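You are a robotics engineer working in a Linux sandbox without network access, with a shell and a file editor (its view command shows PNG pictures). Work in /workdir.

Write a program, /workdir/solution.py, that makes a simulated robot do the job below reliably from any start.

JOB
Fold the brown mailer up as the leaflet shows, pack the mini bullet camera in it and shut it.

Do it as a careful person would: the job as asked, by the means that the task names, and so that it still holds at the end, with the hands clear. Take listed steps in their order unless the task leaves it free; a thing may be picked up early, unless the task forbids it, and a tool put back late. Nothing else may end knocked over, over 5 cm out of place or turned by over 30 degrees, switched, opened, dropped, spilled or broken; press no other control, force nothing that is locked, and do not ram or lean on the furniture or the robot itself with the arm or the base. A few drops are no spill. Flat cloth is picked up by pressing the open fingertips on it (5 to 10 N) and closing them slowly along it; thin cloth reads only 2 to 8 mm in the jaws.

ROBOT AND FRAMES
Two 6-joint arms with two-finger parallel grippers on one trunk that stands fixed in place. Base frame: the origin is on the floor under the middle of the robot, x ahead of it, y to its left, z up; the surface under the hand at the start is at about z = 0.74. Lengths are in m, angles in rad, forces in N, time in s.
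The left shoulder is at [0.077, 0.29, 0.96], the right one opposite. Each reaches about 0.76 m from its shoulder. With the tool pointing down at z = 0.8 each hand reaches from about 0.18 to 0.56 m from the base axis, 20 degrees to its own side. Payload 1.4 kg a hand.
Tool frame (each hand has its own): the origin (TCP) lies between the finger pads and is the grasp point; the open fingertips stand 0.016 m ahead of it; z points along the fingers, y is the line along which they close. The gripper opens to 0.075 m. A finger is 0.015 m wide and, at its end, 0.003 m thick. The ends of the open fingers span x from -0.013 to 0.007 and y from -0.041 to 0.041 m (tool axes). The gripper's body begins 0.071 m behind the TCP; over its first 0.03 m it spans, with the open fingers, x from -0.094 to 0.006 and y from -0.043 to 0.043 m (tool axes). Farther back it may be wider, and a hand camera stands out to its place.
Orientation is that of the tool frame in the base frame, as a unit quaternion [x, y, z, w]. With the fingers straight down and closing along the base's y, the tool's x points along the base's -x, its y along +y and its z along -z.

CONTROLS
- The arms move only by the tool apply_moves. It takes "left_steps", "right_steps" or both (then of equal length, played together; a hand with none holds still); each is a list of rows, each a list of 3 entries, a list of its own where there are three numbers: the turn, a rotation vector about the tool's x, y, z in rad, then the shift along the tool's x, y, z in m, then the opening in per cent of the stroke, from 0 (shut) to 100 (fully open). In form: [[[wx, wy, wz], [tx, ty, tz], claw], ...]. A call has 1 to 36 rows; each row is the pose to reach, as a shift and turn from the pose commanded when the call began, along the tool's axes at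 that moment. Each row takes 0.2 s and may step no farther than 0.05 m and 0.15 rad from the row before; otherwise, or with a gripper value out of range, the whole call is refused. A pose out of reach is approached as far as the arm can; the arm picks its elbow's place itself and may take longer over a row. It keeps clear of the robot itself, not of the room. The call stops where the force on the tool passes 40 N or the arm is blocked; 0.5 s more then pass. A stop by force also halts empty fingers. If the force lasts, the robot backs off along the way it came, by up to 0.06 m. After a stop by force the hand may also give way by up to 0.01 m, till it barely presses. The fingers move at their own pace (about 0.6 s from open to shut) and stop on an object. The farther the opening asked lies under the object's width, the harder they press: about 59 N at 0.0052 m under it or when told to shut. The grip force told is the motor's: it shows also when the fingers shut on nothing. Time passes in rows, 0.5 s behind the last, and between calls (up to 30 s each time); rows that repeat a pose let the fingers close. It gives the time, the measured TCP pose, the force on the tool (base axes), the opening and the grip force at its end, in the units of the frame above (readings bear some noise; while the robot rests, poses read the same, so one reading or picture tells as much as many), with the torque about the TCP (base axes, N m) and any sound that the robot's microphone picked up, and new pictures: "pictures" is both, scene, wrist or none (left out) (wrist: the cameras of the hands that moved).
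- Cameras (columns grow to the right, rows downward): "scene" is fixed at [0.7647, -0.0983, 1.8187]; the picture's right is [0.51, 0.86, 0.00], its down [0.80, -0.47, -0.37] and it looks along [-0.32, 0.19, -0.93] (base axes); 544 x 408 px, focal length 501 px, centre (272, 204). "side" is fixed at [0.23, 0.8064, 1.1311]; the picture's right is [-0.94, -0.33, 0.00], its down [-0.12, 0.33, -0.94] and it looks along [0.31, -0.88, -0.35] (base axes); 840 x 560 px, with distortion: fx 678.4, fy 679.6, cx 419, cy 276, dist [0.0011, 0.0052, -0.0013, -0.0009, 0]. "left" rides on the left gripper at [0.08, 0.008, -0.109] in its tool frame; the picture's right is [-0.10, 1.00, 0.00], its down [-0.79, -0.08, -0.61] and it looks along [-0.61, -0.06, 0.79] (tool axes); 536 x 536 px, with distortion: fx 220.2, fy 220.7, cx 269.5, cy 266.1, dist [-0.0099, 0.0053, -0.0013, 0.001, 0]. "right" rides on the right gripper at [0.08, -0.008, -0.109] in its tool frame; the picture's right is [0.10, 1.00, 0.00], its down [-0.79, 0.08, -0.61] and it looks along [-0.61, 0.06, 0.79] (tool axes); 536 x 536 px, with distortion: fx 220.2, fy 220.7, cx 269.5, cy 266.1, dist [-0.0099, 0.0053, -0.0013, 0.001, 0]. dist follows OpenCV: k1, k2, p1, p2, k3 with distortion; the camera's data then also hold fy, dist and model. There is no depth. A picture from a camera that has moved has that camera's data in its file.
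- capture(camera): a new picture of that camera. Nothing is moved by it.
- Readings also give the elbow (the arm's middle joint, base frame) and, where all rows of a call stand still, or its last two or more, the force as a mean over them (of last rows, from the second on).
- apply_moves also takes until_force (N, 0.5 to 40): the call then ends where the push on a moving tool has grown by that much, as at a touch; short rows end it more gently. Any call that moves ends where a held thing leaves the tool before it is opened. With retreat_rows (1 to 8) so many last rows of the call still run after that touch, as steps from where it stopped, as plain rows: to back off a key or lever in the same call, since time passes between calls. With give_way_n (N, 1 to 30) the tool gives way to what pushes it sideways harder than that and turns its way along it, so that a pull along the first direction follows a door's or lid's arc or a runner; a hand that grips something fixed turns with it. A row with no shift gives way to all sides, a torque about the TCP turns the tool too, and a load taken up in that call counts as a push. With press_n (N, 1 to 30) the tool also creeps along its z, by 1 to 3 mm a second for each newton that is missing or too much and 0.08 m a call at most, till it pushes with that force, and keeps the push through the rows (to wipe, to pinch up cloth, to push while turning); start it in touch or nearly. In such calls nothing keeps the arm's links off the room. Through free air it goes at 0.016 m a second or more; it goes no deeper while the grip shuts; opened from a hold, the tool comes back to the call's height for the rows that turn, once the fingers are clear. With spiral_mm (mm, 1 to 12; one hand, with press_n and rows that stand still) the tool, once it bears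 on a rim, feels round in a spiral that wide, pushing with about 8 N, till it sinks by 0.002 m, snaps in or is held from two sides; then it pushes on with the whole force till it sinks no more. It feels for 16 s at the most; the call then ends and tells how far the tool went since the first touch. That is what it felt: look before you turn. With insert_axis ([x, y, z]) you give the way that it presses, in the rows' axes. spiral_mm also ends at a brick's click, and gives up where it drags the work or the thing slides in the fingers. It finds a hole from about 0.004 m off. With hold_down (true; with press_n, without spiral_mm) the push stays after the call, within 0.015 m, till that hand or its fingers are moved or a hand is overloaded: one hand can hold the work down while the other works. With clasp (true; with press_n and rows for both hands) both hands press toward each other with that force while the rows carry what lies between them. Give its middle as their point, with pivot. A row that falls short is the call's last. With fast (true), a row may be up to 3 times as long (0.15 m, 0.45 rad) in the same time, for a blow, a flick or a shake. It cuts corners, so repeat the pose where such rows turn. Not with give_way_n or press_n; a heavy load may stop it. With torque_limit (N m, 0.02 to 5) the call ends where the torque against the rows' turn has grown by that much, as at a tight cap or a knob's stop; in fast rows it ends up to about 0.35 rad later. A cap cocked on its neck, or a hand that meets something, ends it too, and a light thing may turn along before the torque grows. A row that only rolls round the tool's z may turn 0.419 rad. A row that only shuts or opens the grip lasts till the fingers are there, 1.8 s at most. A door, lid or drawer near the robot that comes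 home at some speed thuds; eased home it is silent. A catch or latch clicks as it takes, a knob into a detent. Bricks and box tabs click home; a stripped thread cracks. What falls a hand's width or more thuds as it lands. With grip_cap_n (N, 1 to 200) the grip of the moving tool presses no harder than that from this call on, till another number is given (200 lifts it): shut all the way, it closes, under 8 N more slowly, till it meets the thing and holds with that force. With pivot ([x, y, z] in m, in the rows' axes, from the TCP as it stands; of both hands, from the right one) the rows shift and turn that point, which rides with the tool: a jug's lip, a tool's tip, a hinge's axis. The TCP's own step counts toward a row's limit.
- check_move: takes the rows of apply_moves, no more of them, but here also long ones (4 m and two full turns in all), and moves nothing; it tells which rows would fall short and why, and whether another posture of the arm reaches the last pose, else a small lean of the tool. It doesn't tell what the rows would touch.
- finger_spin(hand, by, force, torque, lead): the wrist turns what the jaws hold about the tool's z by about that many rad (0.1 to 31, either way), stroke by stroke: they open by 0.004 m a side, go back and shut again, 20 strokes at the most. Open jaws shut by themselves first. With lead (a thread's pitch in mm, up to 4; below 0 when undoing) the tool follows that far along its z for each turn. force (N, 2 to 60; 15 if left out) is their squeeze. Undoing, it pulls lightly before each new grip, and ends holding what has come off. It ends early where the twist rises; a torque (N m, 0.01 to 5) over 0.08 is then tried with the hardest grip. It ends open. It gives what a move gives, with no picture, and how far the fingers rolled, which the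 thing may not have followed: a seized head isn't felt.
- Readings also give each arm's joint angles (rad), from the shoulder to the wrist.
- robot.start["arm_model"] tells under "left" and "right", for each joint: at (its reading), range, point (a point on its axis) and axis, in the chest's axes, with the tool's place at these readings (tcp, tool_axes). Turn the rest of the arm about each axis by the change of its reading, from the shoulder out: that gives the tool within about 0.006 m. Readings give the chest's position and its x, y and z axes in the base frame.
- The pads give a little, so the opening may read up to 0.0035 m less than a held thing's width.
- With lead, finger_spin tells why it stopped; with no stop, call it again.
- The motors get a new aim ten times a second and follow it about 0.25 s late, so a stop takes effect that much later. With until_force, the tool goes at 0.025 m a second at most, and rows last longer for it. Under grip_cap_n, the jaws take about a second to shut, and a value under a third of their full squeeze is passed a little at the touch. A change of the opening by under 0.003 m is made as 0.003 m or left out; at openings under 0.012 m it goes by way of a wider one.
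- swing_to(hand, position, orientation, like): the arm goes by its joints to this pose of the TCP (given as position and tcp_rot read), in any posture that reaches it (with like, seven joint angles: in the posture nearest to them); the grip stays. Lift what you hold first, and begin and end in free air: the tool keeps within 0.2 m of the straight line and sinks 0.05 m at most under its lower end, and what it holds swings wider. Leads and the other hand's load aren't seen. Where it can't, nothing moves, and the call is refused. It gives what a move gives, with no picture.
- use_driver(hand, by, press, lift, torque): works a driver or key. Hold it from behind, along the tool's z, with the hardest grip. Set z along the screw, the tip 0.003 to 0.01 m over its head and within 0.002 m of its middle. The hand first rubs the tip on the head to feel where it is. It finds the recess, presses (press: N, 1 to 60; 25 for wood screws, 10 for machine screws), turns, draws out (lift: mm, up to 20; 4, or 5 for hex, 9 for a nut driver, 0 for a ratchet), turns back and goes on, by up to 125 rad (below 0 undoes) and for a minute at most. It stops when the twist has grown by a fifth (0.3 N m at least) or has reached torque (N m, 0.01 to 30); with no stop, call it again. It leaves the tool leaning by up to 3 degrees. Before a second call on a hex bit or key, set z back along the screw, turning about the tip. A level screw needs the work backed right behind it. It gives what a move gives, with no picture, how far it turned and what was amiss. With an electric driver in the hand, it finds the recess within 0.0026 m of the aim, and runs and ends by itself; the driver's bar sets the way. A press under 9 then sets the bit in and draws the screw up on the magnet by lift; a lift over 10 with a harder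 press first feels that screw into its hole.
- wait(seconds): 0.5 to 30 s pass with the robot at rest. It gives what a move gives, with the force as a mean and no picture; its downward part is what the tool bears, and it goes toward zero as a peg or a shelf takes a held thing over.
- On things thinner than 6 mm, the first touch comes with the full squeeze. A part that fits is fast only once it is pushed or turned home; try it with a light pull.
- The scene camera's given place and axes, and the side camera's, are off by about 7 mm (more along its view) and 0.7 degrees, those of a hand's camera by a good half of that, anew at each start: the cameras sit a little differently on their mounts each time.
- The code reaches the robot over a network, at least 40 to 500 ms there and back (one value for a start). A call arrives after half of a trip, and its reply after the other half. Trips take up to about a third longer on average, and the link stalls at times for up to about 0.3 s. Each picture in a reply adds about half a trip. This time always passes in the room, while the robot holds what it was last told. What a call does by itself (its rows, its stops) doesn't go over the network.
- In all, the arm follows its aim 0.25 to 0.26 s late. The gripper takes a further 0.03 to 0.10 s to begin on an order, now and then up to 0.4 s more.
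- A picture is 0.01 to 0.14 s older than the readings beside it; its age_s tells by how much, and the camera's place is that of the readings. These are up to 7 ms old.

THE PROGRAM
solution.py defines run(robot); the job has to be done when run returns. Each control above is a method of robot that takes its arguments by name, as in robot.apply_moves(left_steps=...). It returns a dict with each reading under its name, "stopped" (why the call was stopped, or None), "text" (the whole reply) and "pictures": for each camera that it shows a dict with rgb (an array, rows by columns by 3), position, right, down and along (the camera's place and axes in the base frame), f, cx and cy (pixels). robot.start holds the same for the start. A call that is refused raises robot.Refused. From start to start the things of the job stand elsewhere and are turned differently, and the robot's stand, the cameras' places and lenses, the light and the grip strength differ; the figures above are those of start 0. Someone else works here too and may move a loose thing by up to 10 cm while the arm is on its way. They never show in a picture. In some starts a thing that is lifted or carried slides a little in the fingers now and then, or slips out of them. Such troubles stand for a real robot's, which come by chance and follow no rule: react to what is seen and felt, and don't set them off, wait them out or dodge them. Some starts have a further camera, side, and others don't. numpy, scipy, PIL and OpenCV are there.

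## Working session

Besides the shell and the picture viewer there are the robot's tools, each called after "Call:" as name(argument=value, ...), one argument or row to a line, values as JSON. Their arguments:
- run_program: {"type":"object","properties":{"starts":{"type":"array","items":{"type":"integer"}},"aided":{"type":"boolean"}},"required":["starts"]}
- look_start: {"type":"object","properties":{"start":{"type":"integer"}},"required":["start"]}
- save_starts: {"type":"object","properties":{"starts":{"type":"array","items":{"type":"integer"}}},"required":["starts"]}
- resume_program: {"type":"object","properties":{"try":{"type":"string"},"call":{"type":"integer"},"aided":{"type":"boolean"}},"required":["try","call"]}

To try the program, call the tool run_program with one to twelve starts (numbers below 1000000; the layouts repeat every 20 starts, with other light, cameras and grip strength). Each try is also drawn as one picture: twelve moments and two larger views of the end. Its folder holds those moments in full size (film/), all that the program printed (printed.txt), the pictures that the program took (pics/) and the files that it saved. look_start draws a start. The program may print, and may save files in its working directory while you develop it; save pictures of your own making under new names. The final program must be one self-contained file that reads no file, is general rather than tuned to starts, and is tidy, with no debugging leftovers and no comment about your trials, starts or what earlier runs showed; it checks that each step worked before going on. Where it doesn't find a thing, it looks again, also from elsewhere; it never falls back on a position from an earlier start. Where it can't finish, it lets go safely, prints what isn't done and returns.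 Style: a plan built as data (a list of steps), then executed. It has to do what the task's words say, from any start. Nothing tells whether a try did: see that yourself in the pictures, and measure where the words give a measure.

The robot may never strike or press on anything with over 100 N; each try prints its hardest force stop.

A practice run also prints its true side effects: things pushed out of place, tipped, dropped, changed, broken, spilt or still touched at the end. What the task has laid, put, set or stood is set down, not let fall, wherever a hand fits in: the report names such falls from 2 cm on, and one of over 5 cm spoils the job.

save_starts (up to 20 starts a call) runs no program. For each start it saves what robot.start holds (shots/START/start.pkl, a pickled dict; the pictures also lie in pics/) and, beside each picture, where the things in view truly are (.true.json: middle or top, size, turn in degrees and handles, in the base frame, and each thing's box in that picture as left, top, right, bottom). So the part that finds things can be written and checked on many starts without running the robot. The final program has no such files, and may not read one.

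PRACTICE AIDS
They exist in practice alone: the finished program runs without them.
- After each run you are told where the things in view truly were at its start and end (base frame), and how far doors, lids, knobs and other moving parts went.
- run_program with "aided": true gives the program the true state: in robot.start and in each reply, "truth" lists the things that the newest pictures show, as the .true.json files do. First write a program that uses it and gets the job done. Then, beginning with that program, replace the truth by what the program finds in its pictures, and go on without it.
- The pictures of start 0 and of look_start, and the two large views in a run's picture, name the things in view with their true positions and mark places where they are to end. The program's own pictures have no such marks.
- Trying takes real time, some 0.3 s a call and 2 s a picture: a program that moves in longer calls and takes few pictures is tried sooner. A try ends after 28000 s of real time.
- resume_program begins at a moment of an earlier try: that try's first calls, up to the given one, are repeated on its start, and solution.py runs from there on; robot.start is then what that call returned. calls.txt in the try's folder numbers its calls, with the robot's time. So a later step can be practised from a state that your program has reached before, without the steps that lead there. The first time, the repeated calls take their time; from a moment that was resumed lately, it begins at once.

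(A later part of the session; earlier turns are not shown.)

```bash
cd /workdir && cat src/a_core.py
```

```text
"""Fold a roll-end mailer from its flat blank, pack the bullet camera and shut the lid.

Lengths are in mm, forces in N and angles in degrees unless a name says otherwise; joint angles are in rad.
The mailer's frame lies under the middle of its floor: u toward the lid, v to the left, z up.
"""
import re
from contextlib import suppress
from dataclasses import dataclass, field, replace
from functools import partial
from itertools import product

import cv2
import numpy as np
from scipy.spatial.transform import Rotation

# ---------------------------------------------------------------- geometry

TABLE_Z = 740.0
SIDES = {'left': 1, 'right': -1}
OTHER = {'left': 'right', 'right': 'left'}


class Trouble(Exception):
    """A step did not go as planned."""


def sin(degrees):
    return np.sin(np.radians(degrees))


def cos(degrees):
    return np.cos(np.radians(degrees))


def atan(y, x):
    return np.degrees(np.arctan2(y, x))


def rigid(position=(0, 0, 0), axes=np.eye(3)):
    frame = np.eye(4)
    frame[:3, :3], frame[:3, 3] = axes, position
    return frame


def shift(x=0.0, y=0.0, z=0.0):
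    return rigid((x, y, z))


def turn(x=0.0, y=0.0, z=0.0):
    """The frame turned by this rotation vector."""
    return rigid(axes=cv2.Rodrigues(np.radians([x, y, z], dtype=float))[0])


def inverse(frame):
    return rigid(-frame[:3, :3].T @ frame[:3, 3], frame[:3, :3].T)


def place(frame, points):
    return np.asarray(points, float) @ frame[:3, :3].T + frame[:3, 3]


def rotvec(frame):
    return Rotation.from_matrix(frame[:3, :3]).as_rotvec(degrees=True)


def heading(frame):
    return atan(frame[1, 0], frame[0, 0])


def gap(a, b):
    """Distance and angle between two frames."""
    step = inverse(a) @ b
    return np.linalg.norm(step[:3, 3]), np.linalg.norm(rotvec(step))


def between(a, b, part):
    step = inverse(a) @ b
    return a @ shift(*part * step[:3, 3]) @ turn(*part * rotvec(step))


# ---------------------------------------------------------------- the mailer

CARD = 2.8
CREASE_STRENGTH = 0.9       # the moment that folds a crease, in N mm for each mm of its length
ELASTIC = 17.0              # a crease bent no farther than this springs back fully
KEPT = 0.63                 # the part of any further bend that stays


@dataclass
class Panel:
    parent: str
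    crease: np.ndarray      # on the flat blank: x toward the panel, y along the crease, z out of the inner face
    outline: np.ndarray     # (u, v) on the flat blank

    def __post_init__(self):
        own = place(inverse(self.crease), np.c_[self.outline, np.zeros(len(self.outline))])
        self.length = own[:, 0].max()
        self.bounds = own[:, :2].min(axis=0), own[:, :2].max(axis=0)
        self.strength = CREASE_STRENGTH * np.ptp(own[own[:, 0] < 1, 1])


def cut_pattern():
    def panel(parent, u, v, direction, outline):
        return Panel(parent, shift(u, v, CARD / 2) @ turn(z=direction), np.array(outline, float))

    def mirrored(half):
        return half + [(u, -v) for u, v in half[::-1]]

    panels = {
        'floor': panel(None, 0, 0, 0, mirrored([(-54, 93.3), (54, 93.3)])),
        'front wall': panel('floor', -54, 0, 180, mirrored([(-112, 90), (-54, 90)])),
        'back wall': panel('floor', 54, 0, 0, mirrored([(54, 90), (112, 90)])),
        'lid': panel('back wall', 112, 0, 0, mirrored([(112, 82), (216.6, 82)])),
        'tuck flap': panel('lid', 216.6, 0, 0, mirrored([(216.6, 77.8), (249, 77.5), (261, 72.5), (267.7, 59)])),
    }
    ear = [(57, 90), (110, 90), (108.5, 114), (95, 138.4), (61, 138.4), (57, 135)]
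    for side, s in SIDES.items():
        for name, parent, u, v, outline in [
            ('front ear', 'front wall', -83.5, 90, [(-u, v) for u, v in ear]),
            ('back ear', 'back wall', 83.5, 90, ear),
            ('outer wall', 'floor', 0, 93.3, [(-55, 93.3), (55, 93.3), (55, 151.3), (-55, 151.3)]),
            ('wall top', f'{side} outer wall', 0, 151.3, [(-51, 151.3), (51, 151.3), (51, 158), (-51, 158)]),
            ('inner wall', f'{side} wall top', 0, 158, [(-51, 158), (51, 158), (48.5, 213), (-48.5, 213)]),
            ('lid wing', 'lid', 162, 82, [(114.5, 82), (118, 95), (125.5, 105.5), (139, 118), (159, 130.6), (193, 130.6), (210, 82)]),
        ]:
            panels[f'{side} {name}'] = panel(parent, u, s * v, s * 90, [(a, s * b) for a, b in outline])
    return panels


PANELS = cut_pattern()


@dataclass
class Mailer:
    frame: np.ndarray
    angles: dict = field(default_factory=lambda: dict.fromkeys(PANELS, 0.0))

    def carried(self, name):
        """Takes points of the flat blank to where this panel has carried them, in the base frame."""
        panel = PANELS[name]
        if panel.parent is None:
            return self.frame
        return self.crease(name) @ turn(y=-self.angles[name]) @ inverse(panel.crease)

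    def crease(self, name):
        return self.carried(PANELS[name].parent) @ PANELS[name].crease

    def face(self, name):
        """The crease's frame, turned with its panel."""
        return self.crease(name) @ turn(y=-self.angles[name])

    def folded(self, angles):
        return Mailer(self.frame, {**self.angles, **angles})

    def toward(self, station, part):
        """The mailer so far on its way to a station (x, y, heading) on the table."""
        first = np.r_[self.frame[:2, 3], heading(self.frame)]
        x, y, yaw = first + part * (station - first)
        return Mailer(shift(x, y, TABLE_Z) @ turn(z=yaw), self.angles)

    def spring(self, name, angle):
        """The moment that bends a crease from where it rests to this angle."""
        rest = self.angles[name]
        farthest = max(angle, rest / KEPT + ELASTIC)
        return PANELS[name].strength * (angle - max(rest, KEPT * (angle - ELASTIC))) / (farthest - KEPT * (farthest - ELASTIC))

    def blocks(self):
        return [(self.face(name), (*panel.bounds[0], -CARD / 2), (*panel.bounds[1], CARD / 2)) if panel.parent else
                (self.frame, (*panel.bounds[0], 0), (*panel.bounds[1], CARD)) for name, panel in PANELS.items()]

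    def corners(self):
        return np.vstack([place(self.carried(name), np.c_[panel.outline, np.full(len(panel.outline), CARD / 2)])
                          for name, panel in PANELS.items()])


# ---------------------------------------------------------------- the arms

DOWN = rigid(axes=np.diag([-1.0, 1.0, -1.0]))
TIP = np.array([-2.0, 0.0, 16.0])
WRIST = np.array([-44.0, 0.0, -166.3])
HAND = np.array([*product((-80, -44, -8), (-30, 0, 30), (-85,), (16,)), *product((-58, -30), (-44, 44), (-95,), (12,)),
                 (-44, 0, -130, 35), (-44, 0, -166, 36), (30, 0, -120, 9), (55, 0, -120, 9), (88, 0, -118, 23)], float)
FINGERS = np.array([(-2, 0, 10, 7), (-5, 0, -8, 10), (-10, 0, -28, 14), (-20, 0, -52, 18)], float)
FURNITURE = [(np.eye(4), (-2000, -2000, 0), (2000, 2000, TABLE_Z)), (np.eye(4), (-200, -480, 0), (165, 480, 895))]
STROKE = 75.0
ZERO = np.array([0, 0, 1, 1, 1, 0]) * np.pi / 2
LOWER = np.array([-2.583, -1.535, 0.4, -1.535, 0.035, -2.059])
UPPER = np.array([3.019, 2.059, 3.054, 1.535, 3.106, 2.059])
STIFFNESS = np.array([80, 80, 80, 10, 10, 10]) * 1000.0     # N mm / rad
SAG = 3.0                           # how far the readings sink under a firm press
DEAD_BAND = np.array([4, 13, 9, 9, 9, 5.5]) / 1000
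DETOURS = sorted(product((0, -50, -100, 50), (0, 60, 130), (0, 30, 70, 120)), key=np.linalg.norm)      # ahead, outward, up


def chain(side, joints):
    """The tool's frame, and a point and the direction of each joint's axis."""
    s = SIDES[side]
    points = [(60, 919), (80, 960), (80, 1224), (325, 1284), (325, 1210), (325, 1210)]
    axes = [(0, 0, -s), (0, 1, 0), (0, 1, 0), (0, 1, 0), (s, 0, 0), (0, 0, s)]
    frame, lines = np.eye(4), []
    for (x, z), axis, angle in zip(points, np.array(axes), np.degrees(joints - ZERO)):
        lines.append((place(frame, (x, 300 * s, z)), frame[:3, :3] @ axis))
        frame = frame @ shift(x, 300 * s, z) @ turn(*axis * angle) @ shift(-x, -300 * s, -z)
    return frame @ shift(281, 300 * s, 1043.7) @ DOWN, *np.swapaxes(lines, 0, 1)


def forward(side, joints):
    """The tool's frame and its Jacobian."""
    tool, points, axes = chain(side, joints)
    return tool, np.vstack([np.cross(axes, tool[:3, 3] - points).T, axes.T])


def backward(side, tool):
    """The joint angles for a tool frame; the elbow's is out of its range where the arm is too short."""
    s = SIDES[side]
    x, y, z = place(tool, WRIST) - (60, 300 * s, 960)
    azimuth = np.arctan2(y, x)
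    m = turn(z=-np.degrees(azimuth)) @ tool @ DOWN
    pitch, lean, roll = np.arctan2(m[0, 2], m[2, 2]), -np.arcsin(m[1, 2]), np.arctan2(m[1, 0], m[1, 1])
    out, up = np.hypot(x, y) - 20 + 74 * np.sin(pitch), z + 74 * np.cos(pitch)
    upper, fore, crank = 264, np.hypot(245, 60), np.arctan2(245, 60)
    bend = np.arccos(np.clip((out ** 2 + up ** 2 - upper ** 2 - fore ** 2) / (2 * upper * fore), -1, 1))
    shoulder = np.arctan2(out, up) - np.arctan2(fore * np.sin(bend), upper + fore * np.cos(bend))
    return ZERO + (-s * azimuth, shoulder, bend - crank, pitch - shoulder - bend + crank, s * lean, s * roll)


def margin(joints):
    return min((joints - LOWER).min(), (UPPER - joints).min())


@dataclass
class Aim:
    """Where a hand truly is to be, how far open, and what it presses with there (base axes)."""
    tool: np.ndarray
    width: float = 0.0
    force: np.ndarray = field(default_factory=lambda: np.zeros(3))
    moment: np.ndarray = field(default_factory=lambda: np.zeros(3))     # about the TCP, N mm

    def toward(self, other, part):
        mixed = [a + part * (b - a) for a, b in
                 [(self.width, other.width), (self.force, other.force), (self.moment, other.moment)]]
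        return Aim(between(self.tool, other.tool, part), *mixed)

    def moved(self, x=0.0, y=0.0, z=0.0):
        return Aim(shift(x, y, z) @ self.tool, self.width)

    def drawn_back(self, distance):
        return Aim(self.tool @ shift(z=-distance), self.width)

    def opened(self, width):
        return replace(self, width=width)

    def pushing(self, force):
        return Aim(self.tool, self.width, force, np.cross(self.tool[:3, :3] @ TIP, force))


def aim(frame, point, attitude, width=0.0, finger=0, force=(0, 0, 0), moment=(0, 0, 0)):
    """Puts the middle of the fingertips, or the tip of the finger on that side of the tool's y, on a point.

    All is given in `frame`; `attitude` turns the hand from pointing down that frame's z.
    """
    tip = TIP + (0, finger * width / 2, 0)
    tool = frame @ shift(*point) @ attitude @ DOWN @ shift(*-tip)
    force = frame[:3, :3] @ force
    return Aim(tool, width, force, frame[:3, :3] @ moment + np.cross(tool[:3, :3] @ tip, force))


def motor_joints(side, goal, offsets=0.0):
    """The joint angles that reach an aim, and how far beyond them the soft joints must be told to go."""
    joints = backward(side, goal.tool)
    return joints - offsets, forward(side, joints)[1].T @ np.r_[goal.force, goal.moment] / STIFFNESS


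def reach_margin(side, path):
    return min(margin(sum(motor_joints(side, goal))) for goal in path)


def within_reach(side, goal):
    return replace(goal, tool=chain(side, np.clip(backward(side, goal.tool), LOWER + 0.03, UPPER - 0.03))[0])


def balls(side, goal, fingers=False):
    """The arm as balls (x, y, z, radius)."""
    _, points, axes = chain(side, backward(side, goal.tool))
    own = np.vstack([HAND] + [FINGERS + (0, s * goal.width / 2, 0, 0) for s in (-1, 1) if fingers])
    links = [*np.linspace(points[2], points[3], 6), points[4] + SIDES[side] * 45 * axes[4], points[4] + SIDES[side] * 72 * axes[4]]
    return np.vstack([np.c_[place(goal.tool, own[:, :3]), own[:, 3]], np.c_[links, np.full(len(links), 35)]])


@dataclass
class Obstacles:
    blocks: list            # (frame, low corner, high corner)
    arm: np.ndarray = field(default_factory=lambda: np.zeros((0, 4)))
    load: float = 0.0       # the radius of what the moving hand holds

    def room(self, side, path, fingers=False):
        """How far the arm keeps from them on a path."""
        own = np.vstack([balls(side, goal, fingers) for goal in path] + [(*goal.tool[:3, 3], self.load) for goal in path if self.load])
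        rooms = [np.linalg.norm(own[:, :3] - ball[:3], axis=1) - ball[3] - 10 for ball in self.arm]
        for frame, low, high in self.blocks:
            points = place(inverse(frame), own[:, :3])
            rooms.append(np.linalg.norm(points - np.clip(points, low, high), axis=1))
        return (np.min(rooms, axis=0) - own[:, 3]).min()

    def ease(self, side, path, fingers=False):
        """Above 1 where a path is well within reach and clear, below 0 where it cannot be gone."""
        return min(reach_margin(side, path) / 0.15, self.room(side, path, fingers) / 15)


def easiest(side, make, around=Obstacles(FURNITURE), **choices):
    """Of all choices for the ways that `make` lays out, the first that is easy to go, else the easiest."""
    best = (-0.5, None)
    for values in product(*choices.values()):
        choice = dict(zip(choices, values))
        score = around.ease(side, sum(make(**choice).values(), []))
        if score > best[0]:
            best = (score, choice)
        if score >= 1:
            break
    if best[1] is None:
        raise Trouble(f'the {side} arm cannot get there')
    return best[1]


def read_tool(reading, side):
    return rigid(np.multiply(reading[f'{side}_position'], 1000), Rotation.from_quat(reading[f'{side}_tcp_rot']).as_matrix())


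class Arm:
    """Turns aims into commands: it allows for the joints' offsets, softness and friction."""

    def __init__(self, side, reading):
        self.side = side
        self.offsets = np.zeros(6)      # true minus read joint angles
        self.rest_at(reading)

    def rest_at(self, reading):
        self.commanded = read_tool(reading, self.side)
        self.joints = backward(self.side, self.commanded)
        self.drag = np.zeros(6)         # the way each joint last moved
        self.aim = Aim(forward(self.side, self.joints + self.offsets)[0], reading[f'{self.side}_width'] * 1000)

    def command_for(self, goal):
        joints, give = motor_joints(self.side, goal, self.offsets)
        self.drag = np.clip(self.drag + (joints - self.joints) / 0.002, -1, 1)
        self.joints, self.aim = joints, goal
        return forward(self.side, np.clip(joints + give + DEAD_BAND * self.drag, LOWER + 0.004, UPPER - 0.004))[0]

    def row(self, command, width):
        step = inverse(self.commanded) @ command
        return [np.radians(rotvec(step)).tolist(), (step[:3, 3] / 1000).tolist(), float(np.clip(100 * width / STROKE, 0, 100))]


class Arms:
    def __init__(self, robot):
        self.robot = robot
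        self.reading = robot.start
        self.clicks = 0
        self.arm = {side: Arm(side, robot.start) for side in SIDES}

    def width(self, side):
        return self.reading[f'{side}_width'] * 1000

    def tool(self, side):
        """Where the tool truly is, as far as the readings tell."""
        return forward(side, backward(side, read_tool(self.reading, side)) + self.arm[side].offsets)[0]

    def miss(self, side):
        """How far the fingertips are from their aim."""
        return np.linalg.norm(place(self.arm[side].aim.tool, TIP) - place(self.tool(side), TIP))

    def correct(self, side, offsets):
        """Takes over new joint offsets; the hand stays where it is."""
        arm = self.arm[side]
        arm.offsets, arm.aim = offsets, replace(arm.aim, tool=chain(side, arm.joints + offsets)[0])

    def move(self, side, path, pace=20.0, rest=1, grip=None):
        """Takes a hand through a list of aims, at about `pace` mm a row."""
        arm = self.arm[side]
        goals, last = [], arm.aim
        for goal in path:
            distance, angle = gap(last.tool, goal.tool)
            count = int(np.ceil(max(distance / pace, angle / (2 + pace / 5), np.linalg.norm(goal.force - last.force) / 4,
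                                    abs(goal.width - last.width) / (2 * pace), 1)))
            goals += [last.toward(goal, (i + 1) / count) for i in range(count)]
            last = goal
        if reach_margin(side, goals) < -0.12:
            raise Trouble(f'the {side} arm cannot reach')
        goals += [last] * rest
        rows, command = [], arm.commanded
        for number, goal in enumerate(goals):
            start, command = command, arm.command_for(goal)
            distance, angle = gap(start, command)
            count = int(np.ceil(max(distance / 47, angle / 8.3, 1)))
            rows += [(between(start, command, (i + 1) / count), goal.width, number) for i in range(count)]
        for first in range(0, len(rows), 36):
            part = rows[first:first + 36]
            options = {f'{side}_steps': [arm.row(command, width) for command, width, _ in part]}
            if grip:
                options['grip_cap_n'] = grip
            self.reading = self.robot.apply_moves(**options)
            arm.commanded = part[-1][0]
            self.clicks += self.reading['text'].count('click')
            stop = self.reading['stopped']
            if stop:
                self.take_up(side)
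            if stop and 'left the tool' in stop:
                row = min(map(int, re.findall(r'row (\d+)', stop) + [len(part)]))
                return self.move(side, goals[part[row - 1][2]:], pace=40, rest=0)
            if stop or 'out of reach' in self.reading['text']:
                arm.rest_at(self.reading)
                raise Trouble(f'the {side} arm was stopped: {stop or [l for l in self.reading["text"].splitlines() if "reach" in l]}')

    def take_up(self, side):
        """A stop leaves both hands where they are; the other one takes up its push again."""
        held = self.arm[OTHER[side]].aim
        for arm in self.arm.values():
            arm.rest_at(self.reading)
        if np.any(held.force):
            self.move(OTHER[side], [held])

    def settle(self, side, most=10.0, rounds=3, tolerance=2.0):
        """Pushes on, with up to `most` N, till the hand has truly reached its aim."""
        arm = self.arm[side]
        for _ in range(rounds):
            goal = arm.aim
            if self.miss(side) < tolerance:
                return
            joints = backward(side, goal.tool)
            missing = joints - backward(side, self.tool(side))
            loaded = missing * arm.drag > 0
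            arm.drag = np.where(np.abs(missing) > 0.002, np.sign(missing), arm.drag)
            load = np.r_[goal.force, goal.moment] + np.linalg.solve(forward(side, joints)[1].T, STIFFNESS * missing * loaded)
            load *= most / max(most, np.linalg.norm(load[:3]))
            self.move(side, [replace(goal, force=load[:3], moment=load[3:])])

    def follow(self, side, path, most):
        """Goes from aim to aim and settles at each; the push found at one is kept for the next."""
        force, moment = np.zeros((2, 3))
        for goal in path:
            self.move(side, [replace(goal, force=goal.force + force, moment=goal.moment + moment)], pace=10)
            self.settle(side, most, 2)
            force, moment = self.arm[side].aim.force - goal.force, self.arm[side].aim.moment - goal.moment

    def press(self, side, goal):
        """Sets the fingertips down at an aim, and only then builds up its force. Tells how much higher they met something."""
        free = Aim(goal.tool, goal.width)
        self.move(side, [free.moved(z=9)], pace=15, rest=0)
        self.settle(side, 3, 1)
        self.move(side, [free.moved(z=-6)], pace=5)
        higher = np.clip((self.tool(side) - goal.tool)[2, 3] - SAG, -10, 6)
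        self.move(side, [replace(goal, tool=shift(z=higher) @ goal.tool)])
        return higher

    def withdraw(self, side):
        """Opens a hand a little and draws it back and up, as far as it will go."""
        free = Aim(self.tool(side), min(self.width(side) + 20, STROKE))
        for distance in (0, 20, 45):
            with suppress(Trouble):
                self.move(side, [within_reach(side, free.drawn_back(distance).moved(z=distance / 3))], pace=12)

    def travel(self, side, goal, around):
        """Goes to an aim through free air, by the joints, with the least detour that keeps clear."""
        here = self.arm[side].aim
        first, last = (backward(side, end.tool) for end in (here, goal))
        count = int(np.ceil(max(gap(here.tool, goal.tool)[0] / 30, np.abs(last - first).max() / 0.12, 4)))
        parts = np.arange(1, count) / count
        direct = [Aim(forward(side, first + part * (last - first))[0], here.toward(goal, part).width) for part in parts]
        enough, best = min(1, around.ease(side, [here, goal], fingers=True)) - 0.05, (-np.inf, None)
        for x, y, z in DETOURS:
            path = [step.moved(*sin(180 * part) ** 0.7 * np.array([x, SIDES[side] * y, z])) for step, part in zip(direct, parts)]
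            best = max(best, (around.ease(side, path, fingers=True), path), key=lambda pair: pair[0])
            if best[0] >= enough:
                break
        if best[0] < min(enough, 0):
            raise Trouble(f'the {side} arm finds no free way')
        self.move(side, best[1] + [goal], pace=45)
        self.anchor(side)

    def anchor(self, side):
        """Rows are relative to the last command; where the readings show that it was lost, it is given anew."""
        arm = self.arm[side]
        joints = backward(side, arm.commanded)
        if np.any(np.abs(backward(side, read_tool(self.reading, side)) - joints) > 2 * DEAD_BAND):
            self.reading = self.robot.swing_to(hand=side, position=(arm.commanded[:3, 3] / 1000).tolist(), like=np.insert(joints, 2, 0).tolist(),
                                               orientation=Rotation.from_matrix(arm.commanded[:3, :3]).as_quat().tolist())
```

```bash
cd /workdir && cat src/b_sight.py
```

```text
# ---------------------------------------------------------------- seeing

CREASES = list(PANELS)[1:]
ITEM = np.array([42.0, 92.0, 42.0])     # the bullet camera, lying along its y
BROWNER = 0.29          # log(red / blue) of the card over that of the table
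FINGER_END = np.array([5.0, 2.2, 15.0])     # what a hand's camera sees of a shut fingertip
UNKNOWNS = {'mailer': (100, 100, 30), **dict.fromkeys(CREASES, (0.5,)),
            **{f'{side} joints': (1, 1, 2, 3, 2, 2) for side in SIDES},
            **dict.fromkeys(SIDES, (2.5, 2.5, 5.5, 0.3, 0.3, 0.3)), **dict.fromkeys(('scene', 'side'), (5, 5, 11, 0.5, 0.5, 0.5))}
SLOTS = {name: slice(end - len(doubts), end) for (name, doubts), end in zip(UNKNOWNS.items(), np.cumsum([*map(len, UNKNOWNS.values())]))}


def lineage(name):
    return [name] + lineage(PANELS[name].parent) if name else []


def unit(vectors):
    return vectors / np.linalg.norm(vectors, axis=-1, keepdims=True)


class Slabs:
    """The panels as convex solids on the flat blank, with points along their edges."""

    def __init__(self, spacing=6.0):
        planes, edges = [], []
        up = np.array([0.0, 0.0, 1.0])
        for number, panel in enumerate(PANELS.values()):
            corners = np.c_[panel.outline, np.zeros(len(panel.outline))]
            own = [(*up, -CARD), (*-up, 0)]
            for first, last in zip(corners, np.roll(corners, -1, axis=0)):
                along, count = unit(last - first), round(np.linalg.norm(last - first) / spacing)
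                outward = np.cross(along, up)
                outward *= np.sign(outward @ (first - corners.mean(axis=0)))
                own.append((*outward, -outward @ first))
                for part, (height, face) in product((np.arange(count) + 0.5) / max(count, 1), ((CARD, up), (0, -up))):
                    point = first + part * (last - first) + height * up
                    if point[0] > -111 or abs(point[1]) > 13:       # not in the thumb notch
                        edges.append((number, point, along, outward, face))
            planes.append(own + own[:1] * (10 - len(own)))
        self.planes = np.array(planes)
        self.panel, self.points, self.along, self.outward, self.face = map(np.array, zip(*edges))

    def first_hit(self, frames, eye, points):
        """Where the rays from the eye through these points first meet card, in parts of the way to each point."""
        planes = (self.planes @ np.linalg.inv(frames)).astype(np.float32)
        height = (planes @ np.r_[eye, 1]).astype(np.float32)[..., None]
        slope = planes[..., :3] @ (points - eye).T.astype(np.float32) + 1e-9
        crossing = -height / slope
        enter, leave = np.where(slope < 0, crossing, 0).max(axis=1), np.where(slope > 0, crossing, np.inf).min(axis=1)
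        return np.where(enter < leave, enter, np.inf).min(axis=0)


SLABS = Slabs()
MOVED_BY = np.array([[name not in CREASES or name in lineage(panel) for name, doubts in UNKNOWNS.items() for _ in doubts] for panel in PANELS])


class Belief:
    """What is known of the mailer, the joints' offsets and the cameras' seats, with its covariance."""

    def __init__(self, values=None, covariance=None):
        doubts = np.concatenate(list(UNKNOWNS.values()))
        self.values = np.zeros(len(doubts)) if values is None else values.copy()
        self.covariance = np.diag(doubts ** 2) if covariance is None else covariance.copy()

    def __getitem__(self, name):
        return self.values[SLOTS[name]]

    def changed(self, name, value):
        other = Belief(self.values, self.covariance)
        other.values[SLOTS[name]] = value
        return other

    def loosen(self, name, doubt):
        self.covariance[SLOTS[name], SLOTS[name]] += np.eye(len(self[name])) * np.square(doubt)

    def doubt(self, name):
        return np.sqrt(np.diag(self.covariance)[SLOTS[name]])

    @property
    def mailer(self):
        x, y, yaw = self['mailer']
        return Mailer(shift(x, y, TABLE_Z) @ turn(z=yaw), {'floor': 0.0, **{name: self[name][0] for name in CREASES}})

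    def arm_joints(self, side, reading):
        return backward(side, read_tool(reading, side)) + np.radians(self[f'{side} joints'])


def spin(point, axis):
    """The twist of one degree about a line."""
    return np.radians(np.r_[axis, np.cross(point, axis)])


@dataclass
class Edges:
    """Points on the edges that a camera should see."""
    panel: np.ndarray
    points: np.ndarray
    pixels: np.ndarray
    normals: np.ndarray     # in the picture, away from the panel
    outer: np.ndarray       # True where no card lies behind


class View:
    def __init__(self, name, reading):
        picture = reading['pictures'][name]
        self.name, self.reading = name, reading
        self.focal = np.array([picture['f'], picture.get('fy', picture['f'])])
        self.centre = np.array([picture['cx'], picture['cy']])
        self.said = rigid(np.multiply(picture['position'], 1000), np.c_[picture['right'], picture['down'], picture['along']])
        matrix = np.vstack([np.c_[np.diag(self.focal), self.centre], (0, 0, 1)])
        rgb = cv2.undistort(picture['rgb'], matrix, np.array(picture.get('dist', np.zeros(5)), float))
        rgb = cv2.GaussianBlur(rgb.astype(np.float32), (0, 0), 0.7) + 8
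        self.light = np.log(rgb.mean(axis=2))
        self.brown = np.log(rgb[..., 0] / rgb[..., 2])
        self.light -= np.percentile(self.light, 85)
        self.brown = (self.brown - np.percentile(self.brown[self.light > -0.25], 15)) / BROWNER
        dark = (self.light < -0.65) & (cv2.blur(self.brown, (3, 3)) < 0.35)
        self.blind = cv2.dilate(cv2.morphologyEx(dark.astype(np.uint8), cv2.MORPH_OPEN, np.ones((4, 4))), np.ones((7, 7))).astype(np.float32)
        self.blind[:4] = self.blind[-4:] = self.blind[:, :4] = self.blind[:, -4:] = 1

    def frame(self, belief):
        seat = self.said @ shift(*belief[self.name][:3]) @ turn(*belief[self.name][3:])
        if self.name not in SIDES:
            return seat
        return chain(self.name, belief.arm_joints(self.name, self.reading))[0] @ inverse(read_tool(self.reading, self.name)) @ seat

    def project(self, frame, points):
        own = place(inverse(frame), points)
        return own[..., :2] / np.maximum(own[..., 2:], 1) * self.focal + self.centre

    @staticmethod
    def sample(layer, pixels, outside=0.0):
        flat = pixels.reshape(len(pixels), -1, 2).astype(np.float32)
        return cv2.remap(layer, flat, None, cv2.INTER_LINEAR, borderValue=outside).reshape(pixels.shape[:-1])

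    def behind_arms(self, belief, eye, points):
        hands = {side: Aim(chain(side, belief.arm_joints(side, self.reading))[0], self.reading[f'{side}_width'] * 1000) for side in SIDES}
        arms = np.vstack([balls(side, hand, True) for side, hand in hands.items() if side != self.name])
        toward, rays = arms[:, :3] - eye, unit(points - eye)
        depth = rays @ toward.T
        near = (toward ** 2).sum(axis=1) - depth ** 2 < arms[:, 3] ** 2
        return np.any(near & (depth > 0) & (depth < np.linalg.norm(points - eye, axis=1)[:, None]), axis=1)

    def edges(self, belief):
        frame, mailer = self.frame(belief), belief.mailer
        eye, frames = frame[:3, 3], np.array([mailer.carried(name) for name in PANELS])
        axes = frames[SLABS.panel, :3, :3]
        points, along, outward, face = (np.einsum('nij,nj->ni', axes, part) for part in (SLABS.points, SLABS.along, SLABS.outward, SLABS.face))
        points += frames[SLABS.panel, :3, 3]
        sight, pixels = unit(points - eye), self.project(frame, points)
        rim = ((outward * sight).sum(axis=1) * (face * sight).sum(axis=1) < 0) & (self.sample(self.blind, pixels, 1) < 0.5)
        rim &= (np.abs((along * sight).sum(axis=1)) < 0.95) & ~self.behind_arms(belief, eye, points)
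        panel, points, pixels, along, sight, away = (part[rim] for part in (SLABS.panel, points, pixels, along, sight, outward + face))
        across = unit(np.cross(along, sight))
        across *= np.sign((across * away).sum(axis=1))[:, None]
        beyond = (SLABS.first_hit(frames, eye, points + 2.5 * across) - 1) * np.linalg.norm(points - eye, axis=1)
        normals = unit(self.project(frame, points + along) - pixels)[:, ::-1] * (1, -1)
        normals *= np.sign((normals * (self.project(frame, points + across) - pixels)).sum(axis=1))[:, None]
        return Edges(*(part[beyond > 9] for part in (panel, points, pixels, normals, np.isinf(beyond))))

    def contrasts(self, edges, reach):
        """How much the picture looks like each edge (0 to 1), every half pixel across it."""
        steps = np.arange(-2 * reach - 3, 2 * reach + 4) / 2
        tangents = edges.normals[:, ::-1] * (1, -1)
        grid = edges.pixels[:, None, None] + steps[:, None, None] * edges.normals[:, None, None] + np.array([[-1.5], [0], [1.5]]) * tangents[:, None, None]
        brown, light, blind = (self.sample(layer, grid).mean(axis=2) for layer in (self.brown, self.light, self.blind))
        strength = np.where(edges.outer[:, None], (brown[:, :-6] - brown[:, 6:]) / 0.5, np.abs(light[:, :-6] - light[:, 6:]) / 0.16)
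        return steps[3:-3], np.tanh(np.maximum(strength, 0)) * (blind[:, 3:-3] < 0.5)

    def twists(self, belief):
        """How each unknown moves the card as seen from this camera."""
        mailer, frame = belief.mailer, self.frame(belief)
        twists = np.zeros((len(belief.values), 6))
        twists[SLOTS['mailer']] = [(0, 0, 0, 1, 0, 0), (0, 0, 0, 0, 1, 0), spin(mailer.frame[:3, 3], (0, 0, 1))]
        for name in CREASES:
            crease = mailer.crease(name)
            twists[SLOTS[name]] = spin(crease[:3, 3], -crease[:3, 1])
        twists[SLOTS[self.name]] = [(0, 0, 0, *-axis) for axis in frame[:3, :3].T] + [spin(frame[:3, 3], -axis) for axis in frame[:3, :3].T]
        if self.name in SIDES:
            _, points, axes = chain(self.name, belief.arm_joints(self.name, self.reading))
            twists[SLOTS[f'{self.name} joints']] = [spin(point, -axis) for point, axis in zip(points, axes)]
        return twists

    def slopes(self, belief, points, normals):
        """How far points move along their normals in the picture, for each unknown; and the pixels to a mm there."""
        frame = self.frame(belief)
        own = place(inverse(frame), points)
        scaled = normals * self.focal / own[:, 2:]
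        gradient = np.c_[scaled, -(scaled * own[:, :2]).sum(axis=1) / own[:, 2]] @ frame[:3, :3].T
        return np.c_[np.cross(points, gradient), gradient] @ self.twists(belief).T, self.focal[0] / own[:, 2]

    def matches(self, belief, reach):
        """The edges that are found near where they should be: slopes and misses in units of their noise, and weights."""
        edges = self.edges(belief)
        if not len(edges.points):
            return np.zeros((0, len(belief.values))), np.zeros(0), np.zeros(0)
        slopes, scale = self.slopes(belief, edges.points, edges.normals)
        width = 1.5 + reach * scale[:, None]
        steps, contrast = self.contrasts(edges, int(min(width.max(), 50)) + 1)
        peaks = np.pad((contrast[:, 1:-1] >= contrast[:, :-2]) & (contrast[:, 1:-1] > contrast[:, 2:]), ((0, 0), (1, 1)))
        merit = contrast * peaks * np.maximum(1 - (steps / width) ** 2, 0)
        best, rows = merit.argmax(axis=1), np.arange(len(merit))
        found = merit[rows, best] > 0.3
        noise = np.hypot(0.5, scale * np.hypot(0.6, reach / 5))
        weights = np.where(edges.outer, 0.25, 0.1) * np.minimum(scale * 2, 1) * contrast[rows, best]
        return (slopes * MOVED_BY[edges.panel] / noise[:, None])[found], (steps[best] / noise)[found], weights[found]

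    def marks(self, belief, slack=1.5):
        """For each edge point that should show, how well it does (-0.5 to 0.5)."""
        edges = self.edges(belief)
        if not len(edges.points):
            return edges, np.zeros(0)
        width = 1 + slack * self.focal[0] / place(inverse(self.frame(belief)), edges.points)[:, 2:]
        steps, contrast = self.contrasts(edges, int(min(width.max(), 20)) + 1)
        return edges, (contrast * (np.abs(steps) <= width)).max(axis=1) - 0.5


def refine(prior, belief, views, reaches=(10, 6, 4, 2.5, 2.5)):
    """Fits the belief to the pictures, looking for each edge within so many mm, round by round."""
    known = np.linalg.inv(prior.covariance)
    for reach in reaches:
        slopes, misses, weights = (np.concatenate(part) for part in zip(*(view.matches(belief, reach) for view in views)))
        step = np.zeros(len(known))
        for _ in range(6):
            weighted = slopes.T * (weights / (1 + ((misses - slopes @ step) / 1.5) ** 2))
            information = known + weighted @ slopes
            step = np.linalg.solve(information, weighted @ misses + known @ (prior.values - belief.values))
        belief = Belief(belief.values + step, np.linalg.inv(information))
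    return belief


def agreement(belief, views, slack=1.5):
    """The sum of all marks, and the part of the outline that shows where it should."""
    seen = [view.marks(belief, slack) for view in views]
    outline = np.concatenate([marks[edges.outer] for edges, marks in seen])
    return sum(marks.sum() for _, marks in seen), (outline > 0).sum() / (len(outline) + 10)


def scan(belief, views, name, expected, doubt):
    """Tries a crease at every angle that it may have."""
    def merit(angle):
        return agreement(belief.changed(name, angle), views, 3)[0] - 2 * np.log1p(((angle - expected) / doubt) ** 2)

    return belief.changed(name, max([belief[name][0], *np.arange(max(expected - 6 * doubt, -45 if 'front ear' in name else -12), min(expected + 4 * doubt, 135), 6)], key=merit))


def search(belief, views, span, turning):
    """Tries the mailer all over the table, within `span` of where it was, for brown inside its outline and none outside."""
    mailer = belief.mailer
    frames = np.array([mailer.carried(name) for name in PANELS])
    grid = np.array([*product(np.arange(-150, 310, 20.0), np.arange(-250, 251, 20.0), [CARD / 2])])
    inside = np.vstack([place(frame, grid[np.all(grid @ planes[:, :3].T + planes[:, 3] < 0, axis=1)]) for frame, planes in zip(frames, SLABS.planes)])
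    ground = place(mailer.frame, grid)
    ground = ground[np.linalg.norm(ground[:, None, :2] - inside[:, :2], axis=2).min(axis=1) < 55]
    steps = np.arange(-span, span + 1, max(span / 16, 5))
    shifts, yaws = np.array([*product(steps, steps, [0])]), np.arange(-turning, turning + 1, 5)
    merit = np.zeros((len(yaws), len(shifts)))
    for view in views:
        frame = view.frame(belief)
        outside = ground[np.isinf(SLABS.first_hit(frames, frame[:3, 3], ground))]
        points, signs = np.vstack([inside, outside]), np.r_[np.ones(len(inside)), -np.ones(len(outside))]
        card = cv2.GaussianBlur(np.clip(view.brown - 0.55, -0.4, 0.4) * (1 - view.blind), (0, 0), 1.5)
        for row, yaw in zip(merit, yaws):
            turned = place(mailer.frame @ turn(z=yaw) @ inverse(mailer.frame), points)
            row += view.sample(card, view.project(frame, turned + shifts[:, None])) @ signs
    yaw, best = np.unravel_index(merit.argmax(), merit.shape)
    return belief.changed('mailer', belief['mailer'] + (*shifts[best, :2], yaws[yaw]))


def seat_camera(belief, view):
    """Learns how a hand's camera sits from where it sees the open fingertips."""
    tool = chain(view.name, belief.arm_joints(view.name, view.reading))[0]
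    tips = place(tool, [(FINGER_END + (0, view.reading[f'{view.name}_width'] * 500, 0)) * (1, s, 1) for s in (-1, 1)])
    misses, zoom, half = [], 4, 18
    for pixel in view.project(view.frame(belief), tips):
        patch = np.exp(view.sample(view.light, pixel - half + np.mgrid[:2 * half * zoom, :2 * half * zoom].T / zoom))
        dark, bright = np.percentile(patch, (6, 60))
        count, blobs = cv2.connectedComponents((patch < (dark + bright) / 2).astype(np.uint8))
        rows, columns = np.nonzero(blobs == 1 + np.bincount(blobs[-1], minlength=max(count, 2))[1:].argmax())
        if bright < 1.6 * dark or not len(rows) or rows.min() < zoom:
            raise Trouble(f'the {view.name} fingertips do not stand out')
        end = rows < rows.min() + 2 * zoom
        misses += [columns[end].mean() / zoom - half, rows[end].mean() / zoom - half]
    slopes = np.zeros((4, len(belief.values)))
    slopes[:, SLOTS[view.name]] = view.slopes(belief, np.repeat(tips, 2, axis=0), np.tile(np.eye(2), (2, 1)))[0][:, SLOTS[view.name]]
    gain = belief.covariance @ slopes.T @ np.linalg.inv(slopes @ belief.covariance @ slopes.T + 0.5 ** 2 * np.eye(4))
    return Belief(belief.values + gain @ misses, belief.covariance - gain @ slopes @ belief.covariance)


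def spot_item(belief, view, middle, span):
    """The likeliest frame for the bullet camera within `span` of a place, and how clearly it stands out (about 1 in full light).

    Its white top is less brown than what lies beside it, all the way round.
    """
    cell, frame = 3, view.frame(belief)
    steps = np.arange(-span - 66, span + 67, cell)
    grid = np.stack([*np.meshgrid(steps, steps), np.zeros((len(steps),) * 2)], axis=-1)
    layer = np.clip(view.brown, np.interp(cv2.blur(view.light, (5, 5)), (-1.3, -0.8), (0.1, -0.6)), 0.7).astype(np.float32)
    best = (-1.0, None)
    for yaw in range(0, 180, 4):
        points = place(shift(*middle, TABLE_Z + ITEM[2] - 4) @ turn(z=yaw), grid)
        brown = view.sample(layer, view.project(frame, points))

        def patches(size, centres):
            return np.array([np.roll(cv2.blur(brown, size), (-y // cell, -x // cell), (0, 1)) for x, y in centres])

        inside = np.vstack([patches((3, 13), product((-12, 12), (-21, 21))), patches((9, 3), [(0, -39), (0, 39)])])
        outside = np.vstack([patches((3, 13), product((-24, 24), (-21, 21))), patches((9, 3), [(0, -54), (0, 54)])])
        marks = (outside - inside) / (np.abs(outside - inside) + 0.12)
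        merit = (marks.mean(axis=0) + marks.min(axis=0) - inside.mean(axis=0)) / 2 - inside.std(axis=0)
        merit[(np.linalg.norm(grid, axis=2) > span) | (points[..., 0] > 640)] = -1
        peak = np.unravel_index(merit.argmax(), merit.shape)
        if merit[peak] > best[0] and not view.behind_arms(belief, frame[:3, 3], points[peak][None])[0]:
            best = merit[peak], shift(*points[peak][:2], TABLE_Z) @ turn(z=yaw)
    return best[::-1]


def fit(prior, start, views, bent, reaches):
    """Refines a belief; creases that were bent, or whose edges do not show, are tried at other angles too."""
    belief = refine(prior, start, views, reaches)
    seen = [view.marks(belief) for view in views]
    panels, marks = np.concatenate([edges.panel for edges, _ in seen]), np.concatenate([marks for _, marks in seen])
    odd = [name for number, name in enumerate(PANELS) if number and marks[panels == number].sum() < -2]
    prior = Belief(prior.values, prior.covariance)
    for name in CREASES:
        if name in odd and name not in bent:
            prior.loosen(name, 8)
        if name in odd or name in bent:
            belief = scan(belief, views, name, prior[name][0], prior.doubt(name)[0])
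    return refine(prior, belief, views, (5, 3.5, 2.5, 2.5))


class Eyes:
    """Keeps the belief up to date."""

    def __init__(self, arms):
        self.arms = arms
        self.belief = Belief().changed('mailer', (340, 150, 0))
        self.fixed = [name for name in ('scene', 'side') if name in arms.robot.start['pictures']]
        self.views = {}

    def take(self, names):
        self.views = {name: View(name, {**self.arms.reading, **self.arms.robot.capture(camera=name)}) for name in names}
        return list(self.views.values())

    def find_blank(self, name, span, turning):
        """The first sight of the flat blank in a camera, which also tells how that camera is off."""
        views = self.take([name])
        prior = seat_camera(self.belief, views[0]) if name in SIDES else self.belief
        belief = refine(prior, search(prior, views, span, turning), views, (20, 12, 7, 4, 2.5, 2.5))
        if agreement(belief, views)[1] < 0.7:
            raise Trouble(f'the {name} camera does not show the blank')
        self.belief = belief

    def expect(self, name, value, doubt):
        self.belief = self.belief.changed(name, value)
        self.belief.loosen(name, doubt)

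    def look(self, names, slid, bent):
        """Looks at the mailer, which may have slid by about so many mm, and whose creases in `bent` should now have these angles."""
        views = self.take(names)
        self.belief.loosen('mailer', (slid, slid, slid / 2))
        for name in CREASES:
            self.expect(name, bent.get(name, self.belief[name]), 15 if name in bent else 1.5)
        for side in SIDES:
            self.belief.loosen(f'{side} joints', (0.15, 0.15, 0.2, 0.4, 0.4, 0.4))
        prior = self.belief
        belief = fit(prior, prior, views, bent, (6 + slid, 4 + slid / 2, 4))
        if agreement(belief, views)[1] < 0.82:
            prior.loosen('mailer', (100, 100, 30))
            others = [fit(prior, search(prior, views, span, turning), views, bent, (12, 7, 4)) for span, turning in ((40, 15), (130, 35))]
            belief = max([belief] + others, key=lambda other: agreement(other, views)[0])
        if agreement(belief, views)[1] < 0.6:
            raise Trouble('the mailer is not seen clearly')
        self.belief = belief

    def item(self, middle, span, least):
        """The bullet camera in the latest pictures, or None."""
        found = [spot_item(self.belief, view, middle, span) for view in self.views.values() if view.name != 'side']
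        frame, merit = max(found, key=lambda pair: pair[1])
        return frame if merit > least else None
```

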